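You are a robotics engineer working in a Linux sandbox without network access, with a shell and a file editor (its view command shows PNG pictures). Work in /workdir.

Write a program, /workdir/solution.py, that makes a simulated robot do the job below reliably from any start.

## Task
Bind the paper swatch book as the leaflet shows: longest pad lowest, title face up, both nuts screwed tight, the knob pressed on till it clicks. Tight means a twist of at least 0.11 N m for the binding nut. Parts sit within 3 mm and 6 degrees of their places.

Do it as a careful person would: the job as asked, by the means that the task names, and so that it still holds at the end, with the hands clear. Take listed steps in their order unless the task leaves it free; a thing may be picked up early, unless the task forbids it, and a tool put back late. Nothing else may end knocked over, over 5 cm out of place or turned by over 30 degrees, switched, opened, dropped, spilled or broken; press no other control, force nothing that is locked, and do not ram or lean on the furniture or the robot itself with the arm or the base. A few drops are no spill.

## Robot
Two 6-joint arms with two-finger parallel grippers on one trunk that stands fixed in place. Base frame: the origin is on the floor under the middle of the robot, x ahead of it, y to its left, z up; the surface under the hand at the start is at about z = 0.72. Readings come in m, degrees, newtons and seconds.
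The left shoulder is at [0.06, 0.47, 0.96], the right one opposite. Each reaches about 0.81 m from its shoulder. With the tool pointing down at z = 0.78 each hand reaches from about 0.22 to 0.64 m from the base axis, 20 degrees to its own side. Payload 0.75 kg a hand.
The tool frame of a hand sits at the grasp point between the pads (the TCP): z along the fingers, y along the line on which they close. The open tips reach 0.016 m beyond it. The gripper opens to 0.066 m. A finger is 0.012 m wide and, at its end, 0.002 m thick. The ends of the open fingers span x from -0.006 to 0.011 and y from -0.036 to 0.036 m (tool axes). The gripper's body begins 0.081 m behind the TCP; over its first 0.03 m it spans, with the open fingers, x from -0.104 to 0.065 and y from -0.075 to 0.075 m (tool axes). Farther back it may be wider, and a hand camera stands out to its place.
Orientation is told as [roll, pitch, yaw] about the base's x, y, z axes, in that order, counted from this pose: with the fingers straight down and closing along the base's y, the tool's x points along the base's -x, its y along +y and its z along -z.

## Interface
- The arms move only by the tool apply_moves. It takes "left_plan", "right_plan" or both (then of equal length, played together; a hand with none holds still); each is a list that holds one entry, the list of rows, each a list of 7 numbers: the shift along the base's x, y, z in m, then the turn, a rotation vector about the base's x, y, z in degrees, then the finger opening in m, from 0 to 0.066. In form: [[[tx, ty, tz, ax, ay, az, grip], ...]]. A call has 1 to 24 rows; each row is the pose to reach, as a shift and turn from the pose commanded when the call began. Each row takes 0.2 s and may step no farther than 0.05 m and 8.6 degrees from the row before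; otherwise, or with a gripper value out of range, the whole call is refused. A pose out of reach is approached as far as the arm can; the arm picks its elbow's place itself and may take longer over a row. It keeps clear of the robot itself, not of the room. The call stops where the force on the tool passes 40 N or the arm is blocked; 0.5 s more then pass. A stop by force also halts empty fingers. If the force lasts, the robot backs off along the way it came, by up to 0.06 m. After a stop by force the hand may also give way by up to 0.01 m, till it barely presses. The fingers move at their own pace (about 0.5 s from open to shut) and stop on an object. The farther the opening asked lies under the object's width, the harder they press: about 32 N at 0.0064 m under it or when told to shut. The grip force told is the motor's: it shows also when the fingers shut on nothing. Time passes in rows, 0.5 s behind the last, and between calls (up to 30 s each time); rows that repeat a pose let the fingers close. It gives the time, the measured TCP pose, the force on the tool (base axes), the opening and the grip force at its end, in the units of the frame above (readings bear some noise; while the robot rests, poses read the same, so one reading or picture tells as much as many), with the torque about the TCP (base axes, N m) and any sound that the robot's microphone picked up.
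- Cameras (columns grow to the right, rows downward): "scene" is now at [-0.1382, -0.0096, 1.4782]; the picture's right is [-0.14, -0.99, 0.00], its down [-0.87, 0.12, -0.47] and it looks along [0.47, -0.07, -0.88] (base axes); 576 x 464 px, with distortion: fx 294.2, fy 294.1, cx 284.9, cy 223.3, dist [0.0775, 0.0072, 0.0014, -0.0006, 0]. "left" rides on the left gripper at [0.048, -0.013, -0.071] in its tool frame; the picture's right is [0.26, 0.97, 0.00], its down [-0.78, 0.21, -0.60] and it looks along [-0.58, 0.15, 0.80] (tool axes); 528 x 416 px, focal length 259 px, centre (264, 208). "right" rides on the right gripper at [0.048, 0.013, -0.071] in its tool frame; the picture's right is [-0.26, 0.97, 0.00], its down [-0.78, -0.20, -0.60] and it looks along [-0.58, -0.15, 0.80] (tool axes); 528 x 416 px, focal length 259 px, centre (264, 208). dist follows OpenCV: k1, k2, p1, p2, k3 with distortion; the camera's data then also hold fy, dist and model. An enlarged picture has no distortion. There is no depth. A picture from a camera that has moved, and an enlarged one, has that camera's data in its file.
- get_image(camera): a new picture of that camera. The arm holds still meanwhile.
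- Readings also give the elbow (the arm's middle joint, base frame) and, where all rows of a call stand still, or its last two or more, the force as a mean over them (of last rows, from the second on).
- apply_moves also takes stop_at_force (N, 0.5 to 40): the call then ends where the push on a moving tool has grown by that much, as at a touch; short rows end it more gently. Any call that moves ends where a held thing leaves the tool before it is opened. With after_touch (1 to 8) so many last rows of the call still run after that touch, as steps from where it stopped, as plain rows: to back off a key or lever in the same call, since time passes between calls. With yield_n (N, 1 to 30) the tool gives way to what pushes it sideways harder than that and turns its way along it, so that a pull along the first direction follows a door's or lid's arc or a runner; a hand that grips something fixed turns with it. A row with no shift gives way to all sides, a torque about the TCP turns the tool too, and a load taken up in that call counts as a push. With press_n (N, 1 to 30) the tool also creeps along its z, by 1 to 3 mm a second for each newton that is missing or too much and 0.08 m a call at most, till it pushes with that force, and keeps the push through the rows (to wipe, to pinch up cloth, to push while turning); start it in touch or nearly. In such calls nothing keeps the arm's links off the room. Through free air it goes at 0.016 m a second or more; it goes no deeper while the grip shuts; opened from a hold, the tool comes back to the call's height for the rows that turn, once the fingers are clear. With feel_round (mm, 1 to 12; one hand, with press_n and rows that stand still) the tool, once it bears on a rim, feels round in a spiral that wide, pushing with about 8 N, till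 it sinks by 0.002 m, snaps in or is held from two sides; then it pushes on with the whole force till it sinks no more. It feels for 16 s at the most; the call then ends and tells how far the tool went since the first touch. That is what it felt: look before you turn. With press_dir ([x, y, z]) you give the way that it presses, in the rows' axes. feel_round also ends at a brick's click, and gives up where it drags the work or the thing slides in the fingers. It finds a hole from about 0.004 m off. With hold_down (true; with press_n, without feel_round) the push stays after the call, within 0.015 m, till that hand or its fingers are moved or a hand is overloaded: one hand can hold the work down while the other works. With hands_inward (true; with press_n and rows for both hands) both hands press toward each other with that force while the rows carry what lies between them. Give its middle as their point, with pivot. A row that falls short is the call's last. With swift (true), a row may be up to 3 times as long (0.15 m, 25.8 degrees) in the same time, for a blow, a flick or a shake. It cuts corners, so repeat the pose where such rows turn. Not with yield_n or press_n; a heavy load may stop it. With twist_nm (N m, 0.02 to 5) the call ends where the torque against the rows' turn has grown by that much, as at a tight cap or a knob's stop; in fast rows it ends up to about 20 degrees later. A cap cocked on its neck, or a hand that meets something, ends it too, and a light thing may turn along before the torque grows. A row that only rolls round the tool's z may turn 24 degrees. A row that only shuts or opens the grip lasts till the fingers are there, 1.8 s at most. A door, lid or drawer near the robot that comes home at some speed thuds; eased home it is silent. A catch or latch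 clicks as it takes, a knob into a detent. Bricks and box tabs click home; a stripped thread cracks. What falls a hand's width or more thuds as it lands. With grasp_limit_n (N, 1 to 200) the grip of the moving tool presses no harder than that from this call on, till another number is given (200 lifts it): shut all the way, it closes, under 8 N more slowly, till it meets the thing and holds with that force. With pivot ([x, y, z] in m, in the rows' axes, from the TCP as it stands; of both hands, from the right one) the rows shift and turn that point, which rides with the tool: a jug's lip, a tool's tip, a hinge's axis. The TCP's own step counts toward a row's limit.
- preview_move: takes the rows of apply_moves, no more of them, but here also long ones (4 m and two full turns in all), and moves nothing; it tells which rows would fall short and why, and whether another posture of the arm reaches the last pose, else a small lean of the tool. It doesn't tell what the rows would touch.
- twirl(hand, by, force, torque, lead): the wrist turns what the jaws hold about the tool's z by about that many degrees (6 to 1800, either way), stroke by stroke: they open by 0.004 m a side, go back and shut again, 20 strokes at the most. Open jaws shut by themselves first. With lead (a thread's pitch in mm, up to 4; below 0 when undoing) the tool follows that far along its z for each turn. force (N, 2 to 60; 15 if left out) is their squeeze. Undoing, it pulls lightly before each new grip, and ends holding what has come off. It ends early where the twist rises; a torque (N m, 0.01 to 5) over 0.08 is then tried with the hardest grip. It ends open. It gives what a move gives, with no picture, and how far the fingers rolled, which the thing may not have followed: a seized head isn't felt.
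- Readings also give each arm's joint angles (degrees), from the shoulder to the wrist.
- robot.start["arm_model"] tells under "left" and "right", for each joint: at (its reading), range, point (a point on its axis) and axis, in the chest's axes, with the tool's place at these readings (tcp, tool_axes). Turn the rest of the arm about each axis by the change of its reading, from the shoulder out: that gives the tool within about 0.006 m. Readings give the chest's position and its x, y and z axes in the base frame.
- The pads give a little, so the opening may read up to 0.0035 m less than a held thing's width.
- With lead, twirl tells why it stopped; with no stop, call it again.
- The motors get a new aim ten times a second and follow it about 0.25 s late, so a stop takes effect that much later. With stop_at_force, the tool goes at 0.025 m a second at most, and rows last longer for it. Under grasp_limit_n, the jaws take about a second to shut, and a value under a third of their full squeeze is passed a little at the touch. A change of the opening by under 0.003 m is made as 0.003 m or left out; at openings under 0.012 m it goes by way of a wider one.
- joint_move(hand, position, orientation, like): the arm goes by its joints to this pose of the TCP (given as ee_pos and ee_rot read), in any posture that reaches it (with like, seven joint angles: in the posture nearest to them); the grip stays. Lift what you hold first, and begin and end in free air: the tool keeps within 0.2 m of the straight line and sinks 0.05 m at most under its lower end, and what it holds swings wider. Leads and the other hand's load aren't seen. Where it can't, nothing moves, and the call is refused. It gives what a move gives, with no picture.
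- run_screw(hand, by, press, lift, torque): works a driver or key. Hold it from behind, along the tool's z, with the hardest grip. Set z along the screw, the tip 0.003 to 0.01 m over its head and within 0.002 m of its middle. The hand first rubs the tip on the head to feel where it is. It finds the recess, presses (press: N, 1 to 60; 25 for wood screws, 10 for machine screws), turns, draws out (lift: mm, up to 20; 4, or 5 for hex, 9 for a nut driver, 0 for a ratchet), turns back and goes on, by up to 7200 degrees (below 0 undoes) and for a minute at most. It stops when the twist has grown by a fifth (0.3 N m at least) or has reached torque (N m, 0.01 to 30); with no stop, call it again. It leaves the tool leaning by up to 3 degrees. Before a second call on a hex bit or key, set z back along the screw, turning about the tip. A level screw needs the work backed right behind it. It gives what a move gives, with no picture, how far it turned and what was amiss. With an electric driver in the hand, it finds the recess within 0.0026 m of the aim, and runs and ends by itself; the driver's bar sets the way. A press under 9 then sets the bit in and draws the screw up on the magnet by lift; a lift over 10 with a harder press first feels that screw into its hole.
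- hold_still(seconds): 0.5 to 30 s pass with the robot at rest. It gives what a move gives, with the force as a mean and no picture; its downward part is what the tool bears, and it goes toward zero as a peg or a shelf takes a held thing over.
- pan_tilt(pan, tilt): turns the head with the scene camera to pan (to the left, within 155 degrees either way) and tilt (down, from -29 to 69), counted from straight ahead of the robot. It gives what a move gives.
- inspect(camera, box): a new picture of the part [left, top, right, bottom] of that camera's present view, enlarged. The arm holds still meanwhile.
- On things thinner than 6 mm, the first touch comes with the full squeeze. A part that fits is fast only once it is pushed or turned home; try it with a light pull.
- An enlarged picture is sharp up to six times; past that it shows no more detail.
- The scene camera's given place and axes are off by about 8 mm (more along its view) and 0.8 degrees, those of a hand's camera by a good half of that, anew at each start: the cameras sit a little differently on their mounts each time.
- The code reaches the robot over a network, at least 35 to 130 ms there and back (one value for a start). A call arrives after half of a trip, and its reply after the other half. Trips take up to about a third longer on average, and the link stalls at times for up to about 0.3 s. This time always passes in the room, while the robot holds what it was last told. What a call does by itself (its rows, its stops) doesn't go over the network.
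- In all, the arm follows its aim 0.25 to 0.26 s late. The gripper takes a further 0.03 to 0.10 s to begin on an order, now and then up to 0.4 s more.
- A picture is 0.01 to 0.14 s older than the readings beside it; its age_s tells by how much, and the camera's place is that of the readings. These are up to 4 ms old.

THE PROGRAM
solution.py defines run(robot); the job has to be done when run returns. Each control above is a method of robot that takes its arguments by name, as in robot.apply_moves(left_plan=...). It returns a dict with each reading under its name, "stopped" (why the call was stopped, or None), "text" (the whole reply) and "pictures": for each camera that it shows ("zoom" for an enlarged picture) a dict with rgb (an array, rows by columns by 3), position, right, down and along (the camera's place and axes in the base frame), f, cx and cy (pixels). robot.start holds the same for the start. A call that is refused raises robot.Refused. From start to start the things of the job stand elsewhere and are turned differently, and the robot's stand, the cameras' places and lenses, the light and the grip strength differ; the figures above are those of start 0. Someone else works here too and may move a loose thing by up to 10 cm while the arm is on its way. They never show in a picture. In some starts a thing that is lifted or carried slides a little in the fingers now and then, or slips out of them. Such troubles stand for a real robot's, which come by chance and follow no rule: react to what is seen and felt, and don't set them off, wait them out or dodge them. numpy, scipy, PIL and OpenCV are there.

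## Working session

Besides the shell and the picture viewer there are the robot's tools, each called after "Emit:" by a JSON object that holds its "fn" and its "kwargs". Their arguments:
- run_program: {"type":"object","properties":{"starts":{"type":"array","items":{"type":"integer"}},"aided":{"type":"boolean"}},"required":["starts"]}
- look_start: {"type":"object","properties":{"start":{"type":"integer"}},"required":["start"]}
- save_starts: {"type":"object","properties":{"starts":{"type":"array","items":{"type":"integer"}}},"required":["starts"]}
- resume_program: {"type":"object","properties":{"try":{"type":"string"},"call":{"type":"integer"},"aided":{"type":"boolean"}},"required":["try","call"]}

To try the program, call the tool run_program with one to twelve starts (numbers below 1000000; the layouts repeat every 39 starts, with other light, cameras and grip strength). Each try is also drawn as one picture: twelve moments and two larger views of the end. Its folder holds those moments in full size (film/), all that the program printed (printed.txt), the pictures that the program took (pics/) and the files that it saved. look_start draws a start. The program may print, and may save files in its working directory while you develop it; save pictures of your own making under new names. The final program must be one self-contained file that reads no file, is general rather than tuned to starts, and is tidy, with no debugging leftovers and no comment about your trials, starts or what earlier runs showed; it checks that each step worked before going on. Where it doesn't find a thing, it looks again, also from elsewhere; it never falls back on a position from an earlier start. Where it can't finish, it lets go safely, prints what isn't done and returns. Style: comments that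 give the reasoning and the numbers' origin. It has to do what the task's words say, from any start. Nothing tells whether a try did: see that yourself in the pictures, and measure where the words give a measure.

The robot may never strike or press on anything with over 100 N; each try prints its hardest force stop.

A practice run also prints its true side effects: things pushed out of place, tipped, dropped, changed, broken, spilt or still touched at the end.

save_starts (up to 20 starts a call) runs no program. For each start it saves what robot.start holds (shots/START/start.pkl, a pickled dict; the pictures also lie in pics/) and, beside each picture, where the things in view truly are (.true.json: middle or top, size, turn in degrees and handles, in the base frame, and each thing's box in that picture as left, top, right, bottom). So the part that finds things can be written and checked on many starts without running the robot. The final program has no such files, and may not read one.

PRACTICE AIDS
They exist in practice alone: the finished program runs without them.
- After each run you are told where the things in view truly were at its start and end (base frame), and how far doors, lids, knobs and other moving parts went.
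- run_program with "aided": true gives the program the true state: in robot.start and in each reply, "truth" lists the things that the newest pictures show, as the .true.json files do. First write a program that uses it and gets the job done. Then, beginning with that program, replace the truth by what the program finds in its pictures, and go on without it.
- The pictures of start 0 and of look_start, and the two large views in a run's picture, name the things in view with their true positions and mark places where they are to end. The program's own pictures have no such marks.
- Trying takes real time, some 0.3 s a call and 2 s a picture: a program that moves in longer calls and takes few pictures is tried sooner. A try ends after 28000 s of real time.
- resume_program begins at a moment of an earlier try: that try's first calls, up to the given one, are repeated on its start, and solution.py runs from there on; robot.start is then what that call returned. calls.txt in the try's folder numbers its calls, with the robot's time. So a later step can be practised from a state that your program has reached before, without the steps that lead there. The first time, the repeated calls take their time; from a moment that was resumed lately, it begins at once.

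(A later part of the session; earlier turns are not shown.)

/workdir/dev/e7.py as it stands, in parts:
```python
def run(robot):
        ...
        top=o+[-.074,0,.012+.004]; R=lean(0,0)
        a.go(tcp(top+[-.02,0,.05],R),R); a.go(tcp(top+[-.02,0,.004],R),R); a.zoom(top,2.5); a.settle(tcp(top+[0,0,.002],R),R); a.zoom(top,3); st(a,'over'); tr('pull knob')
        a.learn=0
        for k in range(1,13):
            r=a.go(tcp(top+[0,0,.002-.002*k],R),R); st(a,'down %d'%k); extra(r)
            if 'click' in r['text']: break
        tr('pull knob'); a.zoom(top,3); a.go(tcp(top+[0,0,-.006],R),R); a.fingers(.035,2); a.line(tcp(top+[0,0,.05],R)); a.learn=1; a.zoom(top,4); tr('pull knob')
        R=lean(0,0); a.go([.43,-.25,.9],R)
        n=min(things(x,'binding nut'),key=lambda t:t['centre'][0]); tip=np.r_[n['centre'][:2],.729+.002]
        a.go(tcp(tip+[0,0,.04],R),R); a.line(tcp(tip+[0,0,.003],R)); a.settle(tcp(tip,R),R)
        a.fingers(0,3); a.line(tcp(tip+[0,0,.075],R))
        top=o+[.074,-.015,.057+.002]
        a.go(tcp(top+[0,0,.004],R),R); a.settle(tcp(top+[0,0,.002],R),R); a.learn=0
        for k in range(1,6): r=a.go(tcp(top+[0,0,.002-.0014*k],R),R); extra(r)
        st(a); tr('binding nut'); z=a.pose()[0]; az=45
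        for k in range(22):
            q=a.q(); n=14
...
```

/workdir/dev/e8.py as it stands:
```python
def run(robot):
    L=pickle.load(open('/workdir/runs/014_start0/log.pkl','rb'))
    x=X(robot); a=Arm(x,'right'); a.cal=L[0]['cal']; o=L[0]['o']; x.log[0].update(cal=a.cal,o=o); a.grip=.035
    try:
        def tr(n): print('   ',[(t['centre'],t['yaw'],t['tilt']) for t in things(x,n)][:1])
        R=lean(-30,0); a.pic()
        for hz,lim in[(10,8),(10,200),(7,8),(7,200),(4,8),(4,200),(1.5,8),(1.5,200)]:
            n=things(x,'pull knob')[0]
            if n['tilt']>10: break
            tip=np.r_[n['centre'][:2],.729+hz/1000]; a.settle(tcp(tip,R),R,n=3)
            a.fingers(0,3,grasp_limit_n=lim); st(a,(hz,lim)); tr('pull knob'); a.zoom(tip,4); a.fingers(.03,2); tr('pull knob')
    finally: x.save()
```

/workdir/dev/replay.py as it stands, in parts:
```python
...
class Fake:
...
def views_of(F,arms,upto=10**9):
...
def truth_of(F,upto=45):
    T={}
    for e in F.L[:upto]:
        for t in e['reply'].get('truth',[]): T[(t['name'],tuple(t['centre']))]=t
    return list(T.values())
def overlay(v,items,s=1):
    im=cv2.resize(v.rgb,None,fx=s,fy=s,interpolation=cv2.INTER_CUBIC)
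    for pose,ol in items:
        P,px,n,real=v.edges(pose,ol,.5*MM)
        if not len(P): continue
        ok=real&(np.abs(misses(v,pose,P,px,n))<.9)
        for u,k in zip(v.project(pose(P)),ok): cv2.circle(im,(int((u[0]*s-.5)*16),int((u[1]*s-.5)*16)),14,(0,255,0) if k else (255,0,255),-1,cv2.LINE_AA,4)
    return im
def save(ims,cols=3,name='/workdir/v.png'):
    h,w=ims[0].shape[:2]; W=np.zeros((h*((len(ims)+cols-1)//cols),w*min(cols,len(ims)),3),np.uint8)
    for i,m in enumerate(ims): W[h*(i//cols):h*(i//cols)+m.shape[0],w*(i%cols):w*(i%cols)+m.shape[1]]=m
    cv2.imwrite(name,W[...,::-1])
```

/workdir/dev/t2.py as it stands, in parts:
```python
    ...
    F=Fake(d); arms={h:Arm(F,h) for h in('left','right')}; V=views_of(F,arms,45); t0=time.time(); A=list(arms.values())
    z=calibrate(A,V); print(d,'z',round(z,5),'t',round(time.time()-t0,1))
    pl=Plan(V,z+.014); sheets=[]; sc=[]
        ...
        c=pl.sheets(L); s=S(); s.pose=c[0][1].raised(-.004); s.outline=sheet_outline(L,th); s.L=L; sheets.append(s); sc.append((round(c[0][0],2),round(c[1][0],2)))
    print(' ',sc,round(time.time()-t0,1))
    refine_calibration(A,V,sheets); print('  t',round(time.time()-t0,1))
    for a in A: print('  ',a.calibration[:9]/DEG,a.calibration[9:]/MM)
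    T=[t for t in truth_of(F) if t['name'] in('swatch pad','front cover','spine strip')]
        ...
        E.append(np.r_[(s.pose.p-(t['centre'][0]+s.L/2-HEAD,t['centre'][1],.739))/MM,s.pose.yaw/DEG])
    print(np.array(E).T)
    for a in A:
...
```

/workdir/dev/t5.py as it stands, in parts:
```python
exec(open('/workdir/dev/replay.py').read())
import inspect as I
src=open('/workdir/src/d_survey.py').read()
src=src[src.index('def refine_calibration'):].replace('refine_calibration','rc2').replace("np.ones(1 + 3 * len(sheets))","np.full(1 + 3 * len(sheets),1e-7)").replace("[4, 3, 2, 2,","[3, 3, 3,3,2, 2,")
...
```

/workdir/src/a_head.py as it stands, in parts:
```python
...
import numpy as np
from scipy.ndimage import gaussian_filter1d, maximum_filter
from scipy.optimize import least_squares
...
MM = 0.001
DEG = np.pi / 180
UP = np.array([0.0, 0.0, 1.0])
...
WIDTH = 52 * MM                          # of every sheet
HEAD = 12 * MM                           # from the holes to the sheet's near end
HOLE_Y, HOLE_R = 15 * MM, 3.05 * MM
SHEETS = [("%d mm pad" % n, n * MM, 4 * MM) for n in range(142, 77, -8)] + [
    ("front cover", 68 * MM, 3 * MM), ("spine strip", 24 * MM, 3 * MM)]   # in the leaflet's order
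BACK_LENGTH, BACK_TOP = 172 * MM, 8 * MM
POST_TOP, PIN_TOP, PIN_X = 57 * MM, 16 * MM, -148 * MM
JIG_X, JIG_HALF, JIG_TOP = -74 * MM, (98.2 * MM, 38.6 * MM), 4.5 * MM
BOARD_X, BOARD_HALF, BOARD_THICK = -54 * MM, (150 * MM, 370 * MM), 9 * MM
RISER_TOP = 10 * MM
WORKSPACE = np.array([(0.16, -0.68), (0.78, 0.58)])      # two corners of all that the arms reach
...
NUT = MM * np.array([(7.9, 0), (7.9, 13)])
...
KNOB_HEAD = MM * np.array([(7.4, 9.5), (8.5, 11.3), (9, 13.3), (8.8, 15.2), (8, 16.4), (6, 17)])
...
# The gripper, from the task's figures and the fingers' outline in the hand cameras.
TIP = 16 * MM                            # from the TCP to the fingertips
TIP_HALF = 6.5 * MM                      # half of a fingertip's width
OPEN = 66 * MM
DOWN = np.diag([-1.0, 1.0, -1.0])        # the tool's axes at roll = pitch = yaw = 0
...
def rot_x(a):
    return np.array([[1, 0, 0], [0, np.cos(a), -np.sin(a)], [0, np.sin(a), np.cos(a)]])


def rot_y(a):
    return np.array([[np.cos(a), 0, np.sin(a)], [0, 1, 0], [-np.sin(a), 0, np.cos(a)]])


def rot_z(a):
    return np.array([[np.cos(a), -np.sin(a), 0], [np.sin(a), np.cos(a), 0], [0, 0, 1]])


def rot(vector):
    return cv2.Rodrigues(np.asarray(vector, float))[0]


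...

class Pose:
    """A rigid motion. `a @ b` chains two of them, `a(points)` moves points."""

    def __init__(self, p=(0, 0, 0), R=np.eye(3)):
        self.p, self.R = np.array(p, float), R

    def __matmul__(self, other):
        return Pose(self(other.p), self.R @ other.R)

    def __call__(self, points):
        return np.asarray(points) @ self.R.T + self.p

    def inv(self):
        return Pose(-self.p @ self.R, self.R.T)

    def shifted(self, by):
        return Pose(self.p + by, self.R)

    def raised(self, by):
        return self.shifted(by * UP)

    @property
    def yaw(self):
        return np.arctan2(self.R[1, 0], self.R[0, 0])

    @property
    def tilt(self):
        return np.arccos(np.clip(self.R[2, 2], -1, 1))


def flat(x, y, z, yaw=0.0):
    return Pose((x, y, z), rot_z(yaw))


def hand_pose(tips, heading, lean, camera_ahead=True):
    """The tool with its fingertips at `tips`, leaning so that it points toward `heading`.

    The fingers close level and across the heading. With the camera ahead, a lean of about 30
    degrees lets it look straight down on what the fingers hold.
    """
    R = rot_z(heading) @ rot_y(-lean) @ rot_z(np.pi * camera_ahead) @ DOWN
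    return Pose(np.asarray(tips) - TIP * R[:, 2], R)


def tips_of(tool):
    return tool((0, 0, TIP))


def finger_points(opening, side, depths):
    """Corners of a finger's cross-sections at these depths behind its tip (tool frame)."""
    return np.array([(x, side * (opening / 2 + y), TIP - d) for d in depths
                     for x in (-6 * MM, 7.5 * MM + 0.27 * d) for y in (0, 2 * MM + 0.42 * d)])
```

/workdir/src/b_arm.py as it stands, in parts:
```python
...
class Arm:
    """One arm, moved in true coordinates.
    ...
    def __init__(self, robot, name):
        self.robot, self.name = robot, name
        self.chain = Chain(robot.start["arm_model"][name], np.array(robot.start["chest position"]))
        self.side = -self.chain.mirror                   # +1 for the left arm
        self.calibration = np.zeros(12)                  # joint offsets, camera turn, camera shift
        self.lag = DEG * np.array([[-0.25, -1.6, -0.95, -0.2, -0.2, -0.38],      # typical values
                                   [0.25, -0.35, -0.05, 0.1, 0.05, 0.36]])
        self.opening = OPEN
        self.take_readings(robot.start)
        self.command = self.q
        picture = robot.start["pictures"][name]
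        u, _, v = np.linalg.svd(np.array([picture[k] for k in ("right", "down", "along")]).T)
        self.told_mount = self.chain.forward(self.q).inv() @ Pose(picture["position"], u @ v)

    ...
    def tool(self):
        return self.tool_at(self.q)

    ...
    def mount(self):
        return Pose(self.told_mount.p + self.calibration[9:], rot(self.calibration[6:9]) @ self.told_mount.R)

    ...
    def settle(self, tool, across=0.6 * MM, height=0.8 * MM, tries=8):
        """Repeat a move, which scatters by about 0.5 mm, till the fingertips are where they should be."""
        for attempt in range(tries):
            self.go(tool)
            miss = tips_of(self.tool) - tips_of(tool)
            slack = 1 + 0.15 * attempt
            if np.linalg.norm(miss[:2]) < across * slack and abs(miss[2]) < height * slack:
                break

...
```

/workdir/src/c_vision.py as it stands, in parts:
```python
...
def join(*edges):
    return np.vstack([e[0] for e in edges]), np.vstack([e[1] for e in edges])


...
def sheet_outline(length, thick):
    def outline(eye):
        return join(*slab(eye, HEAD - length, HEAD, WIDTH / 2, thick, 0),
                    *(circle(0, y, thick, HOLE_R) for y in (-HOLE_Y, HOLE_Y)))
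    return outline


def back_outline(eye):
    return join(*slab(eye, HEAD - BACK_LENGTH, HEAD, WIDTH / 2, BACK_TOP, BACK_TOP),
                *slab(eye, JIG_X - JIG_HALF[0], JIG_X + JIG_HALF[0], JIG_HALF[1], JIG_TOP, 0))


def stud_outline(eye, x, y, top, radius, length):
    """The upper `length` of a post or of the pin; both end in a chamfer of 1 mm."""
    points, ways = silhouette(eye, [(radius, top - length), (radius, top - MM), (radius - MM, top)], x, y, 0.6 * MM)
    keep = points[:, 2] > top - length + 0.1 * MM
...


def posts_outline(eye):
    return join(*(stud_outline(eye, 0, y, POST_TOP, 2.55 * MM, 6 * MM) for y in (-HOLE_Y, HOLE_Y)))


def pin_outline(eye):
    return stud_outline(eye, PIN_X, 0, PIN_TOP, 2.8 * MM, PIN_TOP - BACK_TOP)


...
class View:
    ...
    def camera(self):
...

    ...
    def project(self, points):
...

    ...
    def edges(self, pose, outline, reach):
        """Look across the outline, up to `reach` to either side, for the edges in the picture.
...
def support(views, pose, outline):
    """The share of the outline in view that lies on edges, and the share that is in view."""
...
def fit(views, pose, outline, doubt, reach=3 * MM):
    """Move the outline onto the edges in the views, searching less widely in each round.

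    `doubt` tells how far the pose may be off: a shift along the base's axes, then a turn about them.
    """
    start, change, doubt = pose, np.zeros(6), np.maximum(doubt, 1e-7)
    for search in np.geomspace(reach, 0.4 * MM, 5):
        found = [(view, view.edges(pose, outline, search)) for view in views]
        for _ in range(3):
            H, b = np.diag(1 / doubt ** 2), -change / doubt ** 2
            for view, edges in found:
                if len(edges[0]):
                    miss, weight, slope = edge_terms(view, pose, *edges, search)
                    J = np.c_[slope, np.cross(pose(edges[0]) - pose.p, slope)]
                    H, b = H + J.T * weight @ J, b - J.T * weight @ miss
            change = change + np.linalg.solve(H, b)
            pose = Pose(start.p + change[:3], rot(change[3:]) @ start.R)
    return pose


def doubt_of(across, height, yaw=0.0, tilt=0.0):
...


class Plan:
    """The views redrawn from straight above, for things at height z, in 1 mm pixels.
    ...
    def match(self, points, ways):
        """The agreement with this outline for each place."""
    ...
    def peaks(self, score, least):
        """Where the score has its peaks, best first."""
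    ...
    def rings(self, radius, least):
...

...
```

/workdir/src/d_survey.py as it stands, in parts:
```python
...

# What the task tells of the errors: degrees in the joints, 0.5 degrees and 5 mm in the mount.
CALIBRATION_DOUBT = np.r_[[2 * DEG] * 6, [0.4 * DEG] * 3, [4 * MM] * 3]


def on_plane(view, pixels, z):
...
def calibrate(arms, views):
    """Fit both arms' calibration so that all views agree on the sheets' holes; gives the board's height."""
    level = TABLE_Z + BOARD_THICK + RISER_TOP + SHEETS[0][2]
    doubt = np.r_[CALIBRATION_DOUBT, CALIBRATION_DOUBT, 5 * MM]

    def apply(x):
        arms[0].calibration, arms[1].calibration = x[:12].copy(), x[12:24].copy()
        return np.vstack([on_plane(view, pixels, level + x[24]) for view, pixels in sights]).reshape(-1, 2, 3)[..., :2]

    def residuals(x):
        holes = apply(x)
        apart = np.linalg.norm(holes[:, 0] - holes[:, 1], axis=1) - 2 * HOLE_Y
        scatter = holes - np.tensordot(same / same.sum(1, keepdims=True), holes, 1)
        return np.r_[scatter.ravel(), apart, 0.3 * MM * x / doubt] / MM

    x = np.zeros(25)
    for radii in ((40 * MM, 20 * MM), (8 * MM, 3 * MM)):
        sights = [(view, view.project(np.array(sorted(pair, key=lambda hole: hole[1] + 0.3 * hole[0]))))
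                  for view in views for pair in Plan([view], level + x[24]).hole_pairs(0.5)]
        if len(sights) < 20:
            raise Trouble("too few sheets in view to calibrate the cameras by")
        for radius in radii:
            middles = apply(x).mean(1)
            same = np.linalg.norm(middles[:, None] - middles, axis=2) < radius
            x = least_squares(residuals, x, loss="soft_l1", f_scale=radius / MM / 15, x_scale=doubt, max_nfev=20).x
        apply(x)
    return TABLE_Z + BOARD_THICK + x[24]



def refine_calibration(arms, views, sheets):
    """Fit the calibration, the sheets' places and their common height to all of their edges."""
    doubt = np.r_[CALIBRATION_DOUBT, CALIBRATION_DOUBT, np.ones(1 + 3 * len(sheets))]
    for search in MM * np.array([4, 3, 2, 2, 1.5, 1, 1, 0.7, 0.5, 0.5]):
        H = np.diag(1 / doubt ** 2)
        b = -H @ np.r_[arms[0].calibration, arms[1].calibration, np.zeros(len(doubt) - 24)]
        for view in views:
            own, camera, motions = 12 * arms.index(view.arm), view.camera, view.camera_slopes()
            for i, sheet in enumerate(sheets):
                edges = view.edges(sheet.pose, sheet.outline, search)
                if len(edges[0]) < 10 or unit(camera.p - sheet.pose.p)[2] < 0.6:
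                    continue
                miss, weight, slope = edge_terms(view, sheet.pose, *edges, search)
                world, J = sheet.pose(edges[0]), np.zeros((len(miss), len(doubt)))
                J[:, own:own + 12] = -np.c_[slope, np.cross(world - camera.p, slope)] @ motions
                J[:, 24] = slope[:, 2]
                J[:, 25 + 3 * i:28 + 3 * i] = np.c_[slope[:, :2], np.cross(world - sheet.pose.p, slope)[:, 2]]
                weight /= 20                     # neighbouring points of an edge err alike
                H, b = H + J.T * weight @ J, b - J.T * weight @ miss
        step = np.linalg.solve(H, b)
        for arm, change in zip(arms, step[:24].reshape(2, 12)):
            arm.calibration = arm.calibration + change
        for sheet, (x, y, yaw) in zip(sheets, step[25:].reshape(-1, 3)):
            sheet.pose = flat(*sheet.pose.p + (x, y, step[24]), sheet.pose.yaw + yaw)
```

```bash
cd /workdir && python3 - <<'E'
s=open('src/a_head.py').read()
s=s.replace('''TIP = 16 * MM                            # from the TCP to the fingertips
TIP_HALF = 6.5 * MM                      # half of a fingertip's width''','''TIPS = MM * np.array([2.5, 0, 16])       # the point between the fingertips, in the tool's frame
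TIP_HALF = 5.1 * MM                      # half of a fingertip's width''')
s=s.replace("Pose(np.asarray(tips) - TIP * R[:, 2], R)","Pose(tips - R @ TIPS, R)")
s=s.replace('''def tips_of(tool):
    return tool((0, 0, TIP))


''','')
s=s[:s.index('def finger_points')]+'''def finger_points(opening, side, depths):
    """Corners of a finger's cross-sections at these depths behind its tip (tool frame)."""
    return TIPS + [(x * (TIP_HALF + 0.2 * d), side * (opening / 2 + y), -d) for d in depths
                   for x in (-1, 1) for y in (0, max(2 * MM, 0.5 * MM + 0.4 * d))]
'''
open('src/a_head.py','w').write(s)
s=open('src/b_arm.py').read()
s=s.replace("self.calibration = np.zeros(12)                  # joint offsets, camera turn, camera shift","self.calibration = np.zeros(9)                   # joint offsets, then the camera's turn")
s=s.replace("self.told_mount =","self.seat =")
s=s.replace('''        return Pose(self.told_mount.p + self.calibration[9:], rot(self.calibration[6:9]) @ self.told_mount.R)''','''        """The camera in the tool's frame. It is turned about the fingertips, whose place in its view is known."""
        return Pose(TIPS, rot(self.calibration[6:])) @ self.seat.shifted(-TIPS)''')
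s=s.replace("tips_of(self.tool) - tips_of(tool)","self.tool(TIPS) - tool(TIPS)")
open('src/b_arm.py','w').write(s)
s=open('src/d_survey.py').read()
s=s.replace('''# What the task tells of the errors: degrees in the joints, 0.5 degrees and 5 mm in the mount.
CALIBRATION_DOUBT = np.r_[[2 * DEG] * 6, [0.4 * DEG] * 3, [4 * MM] * 3]

''','''# What the task tells of the errors: degrees at the wrist, and 0.5 degrees in the camera's mount.
CALIBRATION_DOUBT = DEG * np.array([1, 0.8, 0.8, 2.5, 2.5, 2.5, 0.4, 0.4, 0.4])


def seat_camera(arm, views):
    """Find the camera's place on the hand from the fingers, which alone stay sharp in the views' mean."""
    mean = cv2.resize(np.uint8(np.mean([view.rgb for view in views], axis=(0, 3))), None, fx=3, fy=3)
    light = cv2.threshold(mean, 0, 1, cv2.THRESH_OTSU)[1]
    distance = cv2.distanceTransform(light, cv2.DIST_L2, 0) - cv2.distanceTransform(1 - light, cv2.DIST_L2, 0)
    half = views[0].opening / 2
    edge = [(x * TIP_HALF, half, 0) for x in np.linspace(-0.7, 0.7, 8)]
    for d in np.linspace(2 * MM, 14 * MM, 8):
        edge += [(TIP_HALF + 0.21 * d, half + 0.2 * MM + 0.39 * d, -d), (-TIP_HALF - 0.19 * d, half, -d)]
    points = TIPS + np.vstack([edge, np.multiply(edge, (1, -1, 1))])

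    def residuals(shift):
        pixels = views[0].pixels(arm.seat.shifted(shift * MM).inv()(points))
        return map_coordinates(distance, (3 * pixels - 0.5).T[::-1], order=1) / 3

    fits = [least_squares(residuals, start, loss="soft_l1") for start in itertools.product((-3.0, 3.0), repeat=3)]
    arm.seat = arm.seat.shifted(min(fits, key=lambda f: f.cost).x * MM)

''')
s=s.replace("x[:12].copy(), x[12:24].copy()","x[:9].copy(), x[9:18].copy()").replace("x[24]","x[18]").replace("np.zeros(25)","np.zeros(19)")
s=s.replace("len(doubt) - 24","len(doubt) - 18").replace("12 * arms.index","9 * arms.index").replace("own + 12","own + 9").replace("J[:, 24]","J[:, 18]").replace("25 + 3 * i:28 + 3 * i","19 + 3 * i:22 + 3 * i").replace("step[:24].reshape(2, 12)","step[:18].reshape(2, 9)").replace("step[25:]","step[19:]").replace("step[24]","step[18]")
open('src/d_survey.py','w').write(s)
s=open('src/a_head.py').read()
s=s.replace("gaussian_filter1d, maximum_filter","gaussian_filter1d, map_coordinates, maximum_filter")
open('src/a_head.py','w').write(s)
s=open('dev/t2.py').read()
s=s.replace("    z=calibrate","    for a in A: p0=a.seat.p; seat_camera(a,[v for v in V if v.arm is a]); print((a.seat.p-p0)/MM,end=' ')\n    z=calibrate").replace(",a.calibration[9:]/MM","").replace("    print(' ',sc,round(time.time()-t0,1))\n","").replace("print(np.array(E).T)","print('  ',np.mean(E,0),np.std(E,0))")
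open('dev/t2.py','w').write(s)
E
python3 dev/t2.py 018_start11 018_start5 018_start20 018_start22 018_start26 018_start17
```

```text
[ 1.22 -0.07 -3.26] [ 0.86 -4.47 -2.96] 018_start11 z 0.72866 t 7.7
  t 11.7
   [ 0.95 -0.3   0.17 -1.13 -1.93  2.03  0.18  0.51 -0.06]
   [-0.33 -0.2  -0.01  0.17 -0.06 -2.38 -0.1   0.51 -0.08]
   [ 2.03 -2.39  1.66 -0.32] [0.88 0.77 0.   0.09]
   left 8 med [-0.2  -0.32 -0.81 -0.08  0.94] mad [0.4  0.72 2.69 0.23 0.03] minsup [0.83 0.87 0.89]
   right 17 med [-0.26  0.06 -0.83  0.01  1.  ] mad [0.65 0.38 0.51 0.1  0.  ] minsup [0.73 0.86 0.88]
[ 1.93 -2.53  0.12] [-1.67 -5.17 -2.05] 018_start5 z 0.7278 t 7.4
  t 11.5
   [-0.45 -0.14  0.53  0.86  2.22 -0.73  0.02  0.22  0.04]
   [ 0.42 -0.56  1.03  0.08  0.14 -1.03  0.16 -0.15 -0.05]
   [-8.06  1.93 -0.59  0.37] [1.48 0.59 0.   0.06]
   left 15 med [-0.07 -0.42 -0.93 -0.04  0.98] mad [0.56 0.67 1.   0.11 0.03] minsup [0.68 0.74 0.92]
   right 17 med [-0.09  0.12 -0.67  0.02  0.97] mad [0.47 0.25 1.32 0.12 0.04] minsup [0.89 0.89 0.91]
[-3.85 -1.27  6.1 ] [ 1.72 -3.29 -2.47] 018_start20 z 0.73335 t 9.2
  t 13.4
   [ 0.58 -0.43  0.06 -3.68  1.42  1.    0.24  0.6  -0.04]
   [ 1.92 -0.59  0.25 -3.69 -2.17 -0.84 -0.59  0.35  0.  ]
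   [1.08 5.09 4.08 0.74] [2.9  1.52 0.   0.15]
   left 18 med [ 0.03 -0.3  -0.48 -0.06  0.91] mad [0.51 0.76 2.18 0.16 0.05] minsup [0.73 0.77 0.79]
   right 17 med [-0.08 -0.2  -0.02  0.    0.99] mad [0.37 0.33 1.74 0.18 0.01] minsup [0.85 0.91 0.93]
[ 0.82 -4.17 -4.97] [-5.75 -1.2  -4.44] 018_start22 z 0.72903 t 8.3
  t 12.7
   [ 1.6  -0.33  0.29 -3.16 -1.08  4.86  0.03  0.58 -0.14]
   [ 0.02 -0.49  0.44 -0.85  0.76 -1.93  0.2  -0.07 -0.02]
   [-2.36 -2.37  1.86 -0.47] [1.46 0.76 0.   0.09]
   left 13 med [-0.01 -0.36 -0.66 -0.01  0.98] mad [0.29 0.75 0.9  0.11 0.03] minsup [0.83 0.89 0.92]
   right 13 med [-0.01 -0.02 -0.44  0.02  1.  ] mad [0.43 0.19 0.94 0.09 0.  ] minsup [0.89 0.97 0.98]
[-1.48  3.98 -6.25] [-4.44  2.22  6.67] 018_start26 z 0.7287 t 9.1
  t 13.2
   [-0.16  0.12 -0.12  0.18 -2.08  5.2  -0.03 -0.12 -0.16]
   [ 0.15 -0.46  0.49  0.   -2.78  3.92 -0.41  0.54  0.1 ]
   [7.09 0.68 0.71 0.17] [0.55 0.34 0.   0.12]
   left 16 med [ 0.33 -0.19 -1.41 -0.01  1.  ] mad [0.52 0.4  1.3  0.1  0.  ] minsup [0.8  0.89 0.91]
   right 16 med [ 0.01  0.29 -0.6   0.11  1.  ] mad [0.27 0.7  1.95 0.12 0.  ] minsup [0.72 0.93 0.96]
[-0.47 -1.91  8.59] [-1.94  1.94  4.52] 018_start17 z 0.72967 t 7.6
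  t 12.0
   [-0.09 -0.28  0.26  1.97 -0.91 -0.92 -0.1   0.28  0.03]
   [-0.95 -0.51  0.79  1.32  0.93 -0.41 -0.38  0.47 -0.03]
   [-2.86 -3.49 -0.05 -0.62] [2.43 0.98 0.   0.16]
   left 16 med [-0.09 -0.6  -1.85  0.01  0.97] mad [0.42 0.89 1.9  0.19 0.05] minsup [0.87 0.88 0.88]
   right 16 med [-0.02  0.15  0.18 -0.01  0.89] mad [0.49 0.49 2.21 0.15 0.08] minsup [0.76 0.79 0.81]
```

```bash
cd /workdir && python3 - <<'E'
s=open('src/c_vision.py').read()
s=s.replace('''    `doubt` tells how far the pose may be off: a shift along the base's axes, then a turn about them.''','''    `doubt` tells how far the pose may be off: a shift along its own axes, then a turn about them.''')
s=s.replace('''                    J = np.c_[slope, np.cross(pose(edges[0]) - pose.p, slope)]''','''                    J = np.c_[slope @ start.R, np.cross(edges[0], slope @ pose.R)]''')
s=s.replace('''            pose = Pose(start.p + change[:3], rot(change[3:]) @ start.R)''','''            pose = start @ Pose(change[:3], rot(change[3:]))''')
s=s.replace('''def posts_outline(eye):
    return join(*(stud_outline(eye, 0, y, POST_TOP, 2.55 * MM, 6 * MM) for y in (-HOLE_Y, HOLE_Y)))
''','''def post_outline(y):
    return lambda eye: stud_outline(eye, 0, y, POST_TOP, POST_R, 6 * MM)


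def posts_outline(eye):
    return join(post_outline(-HOLE_Y)(eye), post_outline(HOLE_Y)(eye))
''').replace("PIN_TOP, 2.8 * MM,","PIN_TOP, PIN_R,")
open('src/c_vision.py','w').write(s)
s=open('src/a_head.py').read()
s=s.replace("POST_TOP, PIN_TOP, PIN_X = 57 * MM, 16 * MM, -148 * MM","POST_TOP, POST_R = 57 * MM, 2.55 * MM\nPIN_TOP, PIN_R, PIN_X = 16 * MM, 2.8 * MM, -148 * MM")
s=s.replace("RISER_TOP = 10 * MM","RISER_TOP, RISER_HALF = 10 * MM, 20 * MM  # the block that each sheet starts on")
s=s.replace('''def hand_pose(tips, heading, lean, camera_ahead=True):
    """The tool with its fingertips at `tips`, leaning so that it points toward `heading`.

    The fingers close level and across the heading. With the camera ahead, a lean of about 30
    degrees lets it look straight down on what the fingers hold.
    """
    R = rot_z(heading) @ rot_y(-lean) @ rot_z(np.pi * camera_ahead) @ DOWN''','''def hand_pose(tips, heading, lean):
    """The tool with its fingertips at `tips`, its camera on the side of `heading`, pointing that way by `lean`.

    The fingers close level and across the heading. A lean of about 30 degrees lets the camera look
    straight down on what they hold.
    """
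    R = rot_z(heading) @ rot_y(-lean) @ rot_x(np.pi)''')
open('src/a_head.py','w').write(s)
E
cat > src/e_kit.py <<'E'


# ------------------------------------------------------------------------------------- the kit

class Part:
    """A loose part: a sheet if it has a length, else a round one."""

    def __init__(self, name, outline, height, length=0.0, radius=0.0):
        self.name, self.outline, self.height, self.length, self.radius = name, outline, height, length, radius
        self.pose, self.fitted = None, False
        self.middle = np.array([HEAD - length / 2 if length else 0, 0, 0])
        self.half = np.array([length, WIDTH if length else 0]) / 2
        reach = self.half + radius
        self.underside = self.middle + grid(np.linspace(-reach[0], reach[0], 3 + int(length / 0.012)),
                                            np.linspace(-reach[1], reach[1], 6 if length else 3), [0])

    def solid(self):
        return self.pose @ Pose(self.middle + self.height * UP), *self.half, self.radius


class Terrain:
    """The height of all that stands on the table, from solids (top's pose, half sizes, rounding)."""

    def __init__(self, solids):
        self.tops = np.array([solid[0].p for solid in solids])
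        self.turns = np.exp(-1j * np.array([solid[0].yaw for solid in solids]))
        self.sizes = np.array([solid[1:] for solid in solids])

    def height(self, points, margin=0.0):
        """The highest top within `margin` of each point, seen from above."""
        local = ((points[..., None, :2] - self.tops[:, :2]) @ (1, 1j)) * self.turns
        gap = np.hypot(np.maximum(np.abs(local.real) - self.sizes[:, 0], 0),
                       np.maximum(np.abs(local.imag) - self.sizes[:, 1], 0)) - self.sizes[:, 2]
        return np.max(np.where(gap <= margin, self.tops[:, 2], 0), axis=-1)

    def room(self, points, margin):
        """How far the points could sink before one of them touches; below 0 they must rise."""
        return np.min(points[..., 2] - self.height(points, margin), axis=-1)


class Kit:
    """Where everything lies, as last seen."""

    def __init__(self):
        self.sheets = [Part(name, sheet_outline(length, thick), thick, length) for name, length, thick in SHEETS]
        self.nuts = [Part(name + " nut", nut_outline, NUT[-1, 1], radius=NUT[0, 0]) for name in ("first", "second")]
        self.knob = Part("knob", knob_outline, KNOB_HEAD[-1, 1], radius=KNOB_HEAD[:, 0].max())
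        self.parts = self.sheets + self.nuts + [self.knob]
        self.jig = self.book = None          # the back cover is loose in its jig
        self.risers = []

    def terrain(self, without=None):
        jig, book = self.jig, self.book
        return Terrain(
            [(jig.raised(-BOARD_THICK), 2, 2, 0), (jig @ Pose((BOARD_X, 0, 0)), *BOARD_HALF, 0),
             (jig @ Pose((JIG_X, 0, JIG_TOP)), *JIG_HALF, 0), (book @ Pose((PIN_X, 0, PIN_TOP)), 0, 0, PIN_R),
             (book @ Pose((JIG_X, 0, BACK_TOP)), BACK_LENGTH / 2, WIDTH / 2, 0)]
            + [(book @ Pose((0, y, POST_TOP)), 0, 0, POST_R) for y in (-HOLE_Y, HOLE_Y)] + self.risers
            + [part.solid() for part in self.parts if part.pose and part is not without])

    def seat(self, part):
        """Where the part is to end, in the book's frame."""
        if part is self.knob:
            return Pose((PIN_X, 0, BACK_TOP))
        below = self.sheets[:self.sheets.index(part)] if part.length else self.sheets
        # The hand comes from the right, so the left nut goes first and is not in its way.
        y = 0 if part.length else HOLE_Y if part is self.nuts[0] else -HOLE_Y
        return Pose((0, y, BACK_TOP + sum(sheet.height for sheet in below)))

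    def find_sheets(self, views, board):
        """The first sight of the sheets, which lie on their risers; tells whether all were found."""
        plan = Plan(views, board + RISER_TOP + self.sheets[0].height)
        for sheet in self.sheets:
            score, pose = (plan.sheets(sheet.length) + [(0, None)])[0]
            sheet.pose = pose.raised(-self.sheets[0].height) if score > 0.6 else None
        return [sheet for sheet in self.sheets if sheet.pose]

    def find_book(self, views):
        """The jig is in line with the sheets on the kit's board; the posts tell which end is which."""
        sheets = [sheet for sheet in self.sheets if sheet.pose]
        board, yaw = sheets[0].pose.p[2] - RISER_TOP, np.median([sheet.pose.yaw for sheet in sheets])
        self.risers = [(sheet.pose @ Pose(sheet.middle), max(sheet.length / 2, RISER_HALF), RISER_HALF, 0)
                       for sheet in sheets]
        plan = Plan(views, board + JIG_TOP)
        points, ways = back_outline(np.array([JIG_X, 0, 1]))
        found = []
        for middle in plan.peaks(plan.match((points - (JIG_X, 0, 0)) @ rot_z(-yaw), ways @ rot_z(-yaw)), 0.2)[:3]:
            for turn in (0, np.pi):
                pose = flat(*middle[:2], board, yaw + turn) @ Pose((-JIG_X, 0, 0))
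                pose = fit(views, pose, back_outline, doubt_of(4 * MM, 0, 2 * DEG))
                found.append((support(views, pose, back_outline)[0] + support(views, pose, posts_outline)[0], pose))
        score, pose = max(found, key=first, default=(0, None))
        self.jig = self.book = pose if score > 0.7 else None

    def find(self, parts, views, area=WORKSPACE):
        """Look for these parts on whatever they may stand on; those that aren't there lose their pose."""
        for part in parts:
            part.pose = None
        terrain, plans = self.terrain(), {}
        near = np.all((terrain.tops[:, :2] > area[0] - 0.1) & (terrain.tops[:, :2] < area[1] + 0.1), axis=1)
        near[:2] = True
        grounds = np.unique(np.round(terrain.tops[near & (terrain.sizes[:, 1] > 0), 2] / (3 * MM))) * 3 * MM
        for part in parts:
            found = []
            for ground in grounds:
                level = ground + min(part.height, NUT[-1, 1])
                plan = plans[level] = plans.get(level) or Plan(views, level, area)
                poses = ([pose for _, pose in plan.sheets(part.length)[:3]] if part.length
                         else [Pose(p) for p in plan.rings(part.radius, 0.25)[:8]])
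                for pose in poses:
                    under = terrain.height(pose(part.underside if part.length else part.middle)).max()
                    if abs(under - ground) < 3.5 * MM and not self.taken(pose):
                        found.append(self.judge(part, flat(*pose.p[:2], under, pose.yaw), views))
            score, pose = max(found, key=first, default=(0, None))
            part.pose = pose if score > 0.6 else None

    def taken(self, pose):
        return any(part.pose and np.linalg.norm((part.pose.p - pose.p)[:2]) < 8 * MM for part in self.parts)

    @staticmethod
    def judge(part, pose, views):
        """The part's outline fitted to its best views from this pose on, and its support there."""
        views = [view for view in views if support([view], pose, part.outline)[1] > 0.7]
        views = sorted(views, key=lambda view: np.linalg.norm(view.camera.p - pose.p))[:3]
        if not views:
            return 0, pose
        pose = fit(views, pose, part.outline, doubt_of(4 * MM, 0.5 * MM, 4 * DEG * bool(part.length)))
        return np.mean([support([view], fit([view], pose, part.outline, doubt_of(MM, 0), MM), part.outline)[0]
                        for view in views]), pose
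E
python3 - <<'E'
s=open('/workdir/src/a_head.py').read()
s=s.replace('''class Pose:''','''def grid(*axes):
    return np.array(list(itertools.product(*axes)), float)


class Pose:''')
open('/workdir/src/a_head.py','w').write(s)
E
cat > dev/t6.py <<'E'
exec(open('/workdir/dev/replay.py').read())
_j=Kit.judge
def jj(part,pose,views):
    r=_j(part,pose,views); LOGJ.append((part.name,round(r[0],2),(r[1].p*1000).round().tolist())); return r
Kit.judge=staticmethod(jj)
ims=[]
for d in sys.argv[1:]:
    F=Fake(d); arms={h:Arm(F,h) for h in('left','right')}; V=views_of(F,arms,45); t0=time.time(); A=list(arms.values()); LOGJ=[]
    for a in A: seat_camera(a,[v for v in V if v.arm is a])
    z=calibrate(A,V); K=Kit(); S=K.find_sheets(V,z); refine_calibration(A,V,S); K.find_book(V); t1=time.time()
    K.find(K.nuts+[K.knob],V); print(d,len(S),'book',K.book.p*1000,K.book.yaw/DEG,support(V,K.book,back_outline),support(V,K.book,posts_outline),round(t1-t0),round(time.time()-t1))
    print('  ',[(t['name'][-4:],t['centre']) for t in truth_of(F) if t['name'] in('binding nut','pull knob')])
    for n in('first nut','second nut','knob'): print('  ',n,sorted([l[1:] for l in LOGJ if l[0]==n])[::-1][:4])
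    for p in K.nuts+[K.knob]:
        if p.pose is None: continue
        for v in sorted([v for v in V if support([v],p.pose,p.outline)[1]>.7],key=lambda v:np.linalg.norm(v.camera.p-p.pose.p))[:2]:
            im=overlay(v,[(p.pose,p.outline)],5); u=np.int32(v.project(p.pose((0,0,.007)))*5); im=cv2.copyMakeBorder(im,110,110,110,110,0); ims.append(im[u[1]:u[1]+220,u[0]:u[0]+220])
    for a in A: a.robot=None
    pickle.dump((K.book.p,K.book.R),open('/tmp/b.pkl','wb'))
save(ims,9)
E
python3 dev/t6.py 018_start11 018_start5 018_start20 018_start22 018_start26 018_start17 | sed 's/np.float64//g'
```

```text
018_start11 11 book [ 466.32 -177.46  730.66] -0.3556730583960086 ((0.7615445859872612), 0.45606390704429917) ((0.6432337434094904), 0.33628841607565013) 16 15
   [(' nut', [0.483, 0.026, 0.735]), (' nut', [0.584, -0.072, 0.726]), ('knob', [0.483, -0.525, 0.737])]
   first nut [((0.9), [586.0, -76.0, 722.0]), ((0.72), [485.0, 23.0, 731.0]), ((0.36), [712.0, 150.0, 722.0]), ((0.31), [751.0, 79.0, 723.0])]
   second nut [((0.72), [485.0, 23.0, 731.0]), ((0.36), [712.0, 150.0, 722.0]), ((0.31), [751.0, 79.0, 723.0]), ((0.3), [705.0, 170.0, 721.0])]
   knob [((0.5), [765.0, 84.0, 722.0]), ((0.5), [755.0, 77.0, 722.0]), ((0.44), [772.0, 198.0, 722.0]), ((0.36), [669.0, 441.0, 722.0])]
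018_start5 11 book [456.51 -72.89 728.41] 0.4095897142409404 ((0.745814307458143), 0.35784313725490197) ((0.6163873370577281), 0.3173758865248227) 15 15
   [(' nut', [0.593, 0.043, 0.726]), (' nut', [0.65, -0.186, 0.726]), ('knob', [0.41, -0.275, 0.737])]
   first nut [((1.0), [643.0, -183.0, 720.0]), ((0.99), [583.0, 45.0, 719.0]), ((0.6), [405.0, -272.0, 729.0]), ((0.47), [704.0, 132.0, 719.0])]
   second nut [((0.99), [583.0, 45.0, 719.0]), ((0.6), [405.0, -272.0, 729.0]), ((0.47), [704.0, 132.0, 719.0]), ((0.39), [498.0, 564.0, 719.0])]
   knob [((0.88), [403.0, -273.0, 729.0]), ((0.59), [692.0, 237.0, 722.0]), ((0.44), [703.0, 134.0, 719.0]), ((0.41), [540.0, 541.0, 719.0])]
018_start20 11 book [515.23 -20.26 733.08] 1.2346083682602007 ((0.5514592933947773), 0.3545751633986928) ((0.6296296296296297), 0.19148936170212766) 15 17
   [(' nut', [0.45, -0.079, 0.735]), (' nut', [0.553, 0.039, 0.735]), ('knob', [0.521, -0.076, 0.737])]
   first nut [((0.88), [452.0, -76.0, 733.0]), ((0.83), [554.0, 45.0, 733.0]), ((0.71), [524.0, -72.0, 735.0]), ((0.45), [187.0, 80.0, 725.0])]
   second nut [((0.83), [554.0, 45.0, 733.0]), ((0.71), [524.0, -72.0, 735.0]), ((0.45), [187.0, 80.0, 725.0]), ((0.35), [563.0, 187.0, 745.0])]
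   knob [((0.82), [523.0, -72.0, 732.0]), ((0.5), [729.0, 267.0, 727.0]), ((0.44), [188.0, 80.0, 725.0]), ((0.39), [707.0, 374.0, 726.0])]
018_start22 11 book [ 511.23 -127.74  730.86] -0.270863830210842 ((0.6765604539502401), 0.41594045025417575) ((0.7476635514018691), 0.2529550827423168) 16 15
   [(' nut', [0.679, -0.139, 0.726]), (' nut', [0.539, -0.193, 0.735]), ('knob', [0.49, -0.485, 0.737])]
   first nut [((0.95), [536.0, -196.0, 731.0]), ((0.91), [676.0, -144.0, 723.0]), ((0.53), [486.0, -489.0, 731.0]), ((0.49), [755.0, 255.0, 722.0])]
   second nut [((0.91), [676.0, -144.0, 723.0]), ((0.53), [486.0, -489.0, 731.0]), ((0.49), [755.0, 255.0, 722.0]), ((0.49), [439.0, -453.0, 745.0])]
   knob [((0.93), [485.0, -487.0, 731.0]), ((0.55), [686.0, 58.0, 723.0]), ((0.49), [440.0, -452.0, 745.0]), ((0.45), [683.0, 45.0, 722.0])]
018_start26 11 book [521.32 -24.16 729.71] 0.37468867937687045 ((0.719910514541387), 0.4057734204793028) ((0.7415929203539823), 0.3304093567251462) 16 15
   [(' nut', [0.645, 0.239, 0.726]), (' nut', [0.597, -0.308, 0.735]), ('knob', [0.592, -0.417, 0.728])]
   first nut [((1.0), [652.0, 240.0, 719.0]), ((0.97), [605.0, -307.0, 730.0]), ((0.55), [601.0, -417.0, 721.0]), ((0.37), [769.0, 272.0, 721.0])]
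   second nut [((0.97), [605.0, -307.0, 730.0]), ((0.55), [601.0, -417.0, 721.0]), ((0.37), [769.0, 272.0, 721.0]), ((0.35), [757.0, 296.0, 721.0])]
   knob [((0.73), [600.0, -416.0, 720.0]), ((0.59), [756.0, 297.0, 720.0]), ((0.57), [771.0, 268.0, 722.0]), ((0.57), [767.0, 273.0, 721.0])]
018_start17 11 book [460.87 -79.01 728.95] -0.4851633735270513 ((0.5577096483318305), 0.40268700072621644) ((0.5601436265709157), 0.32919621749408984) 14 15
   [(' nut', [0.612, -0.105, 0.726]), (' nut', [0.605, 0.066, 0.726]), ('knob', [0.61, -0.164, 0.728])]
   first nut [((0.77), [603.0, 61.0, 719.0]), ((0.69), [608.0, -111.0, 720.0]), ((0.65), [606.0, -169.0, 722.0]), ((0.57), [753.0, 72.0, 720.0])]
   second nut [((0.69), [608.0, -111.0, 720.0]), ((0.65), [606.0, -169.0, 722.0]), ((0.57), [753.0, 72.0, 720.0]), ((0.43), [668.0, 163.0, 720.0])]
   knob [((0.84), [605.0, -169.0, 720.0]), ((0.51), [754.0, 72.0, 720.0]), ((0.41), [758.0, 80.0, 720.0]), ((0.4), [554.0, 536.0, 720.0])]
```

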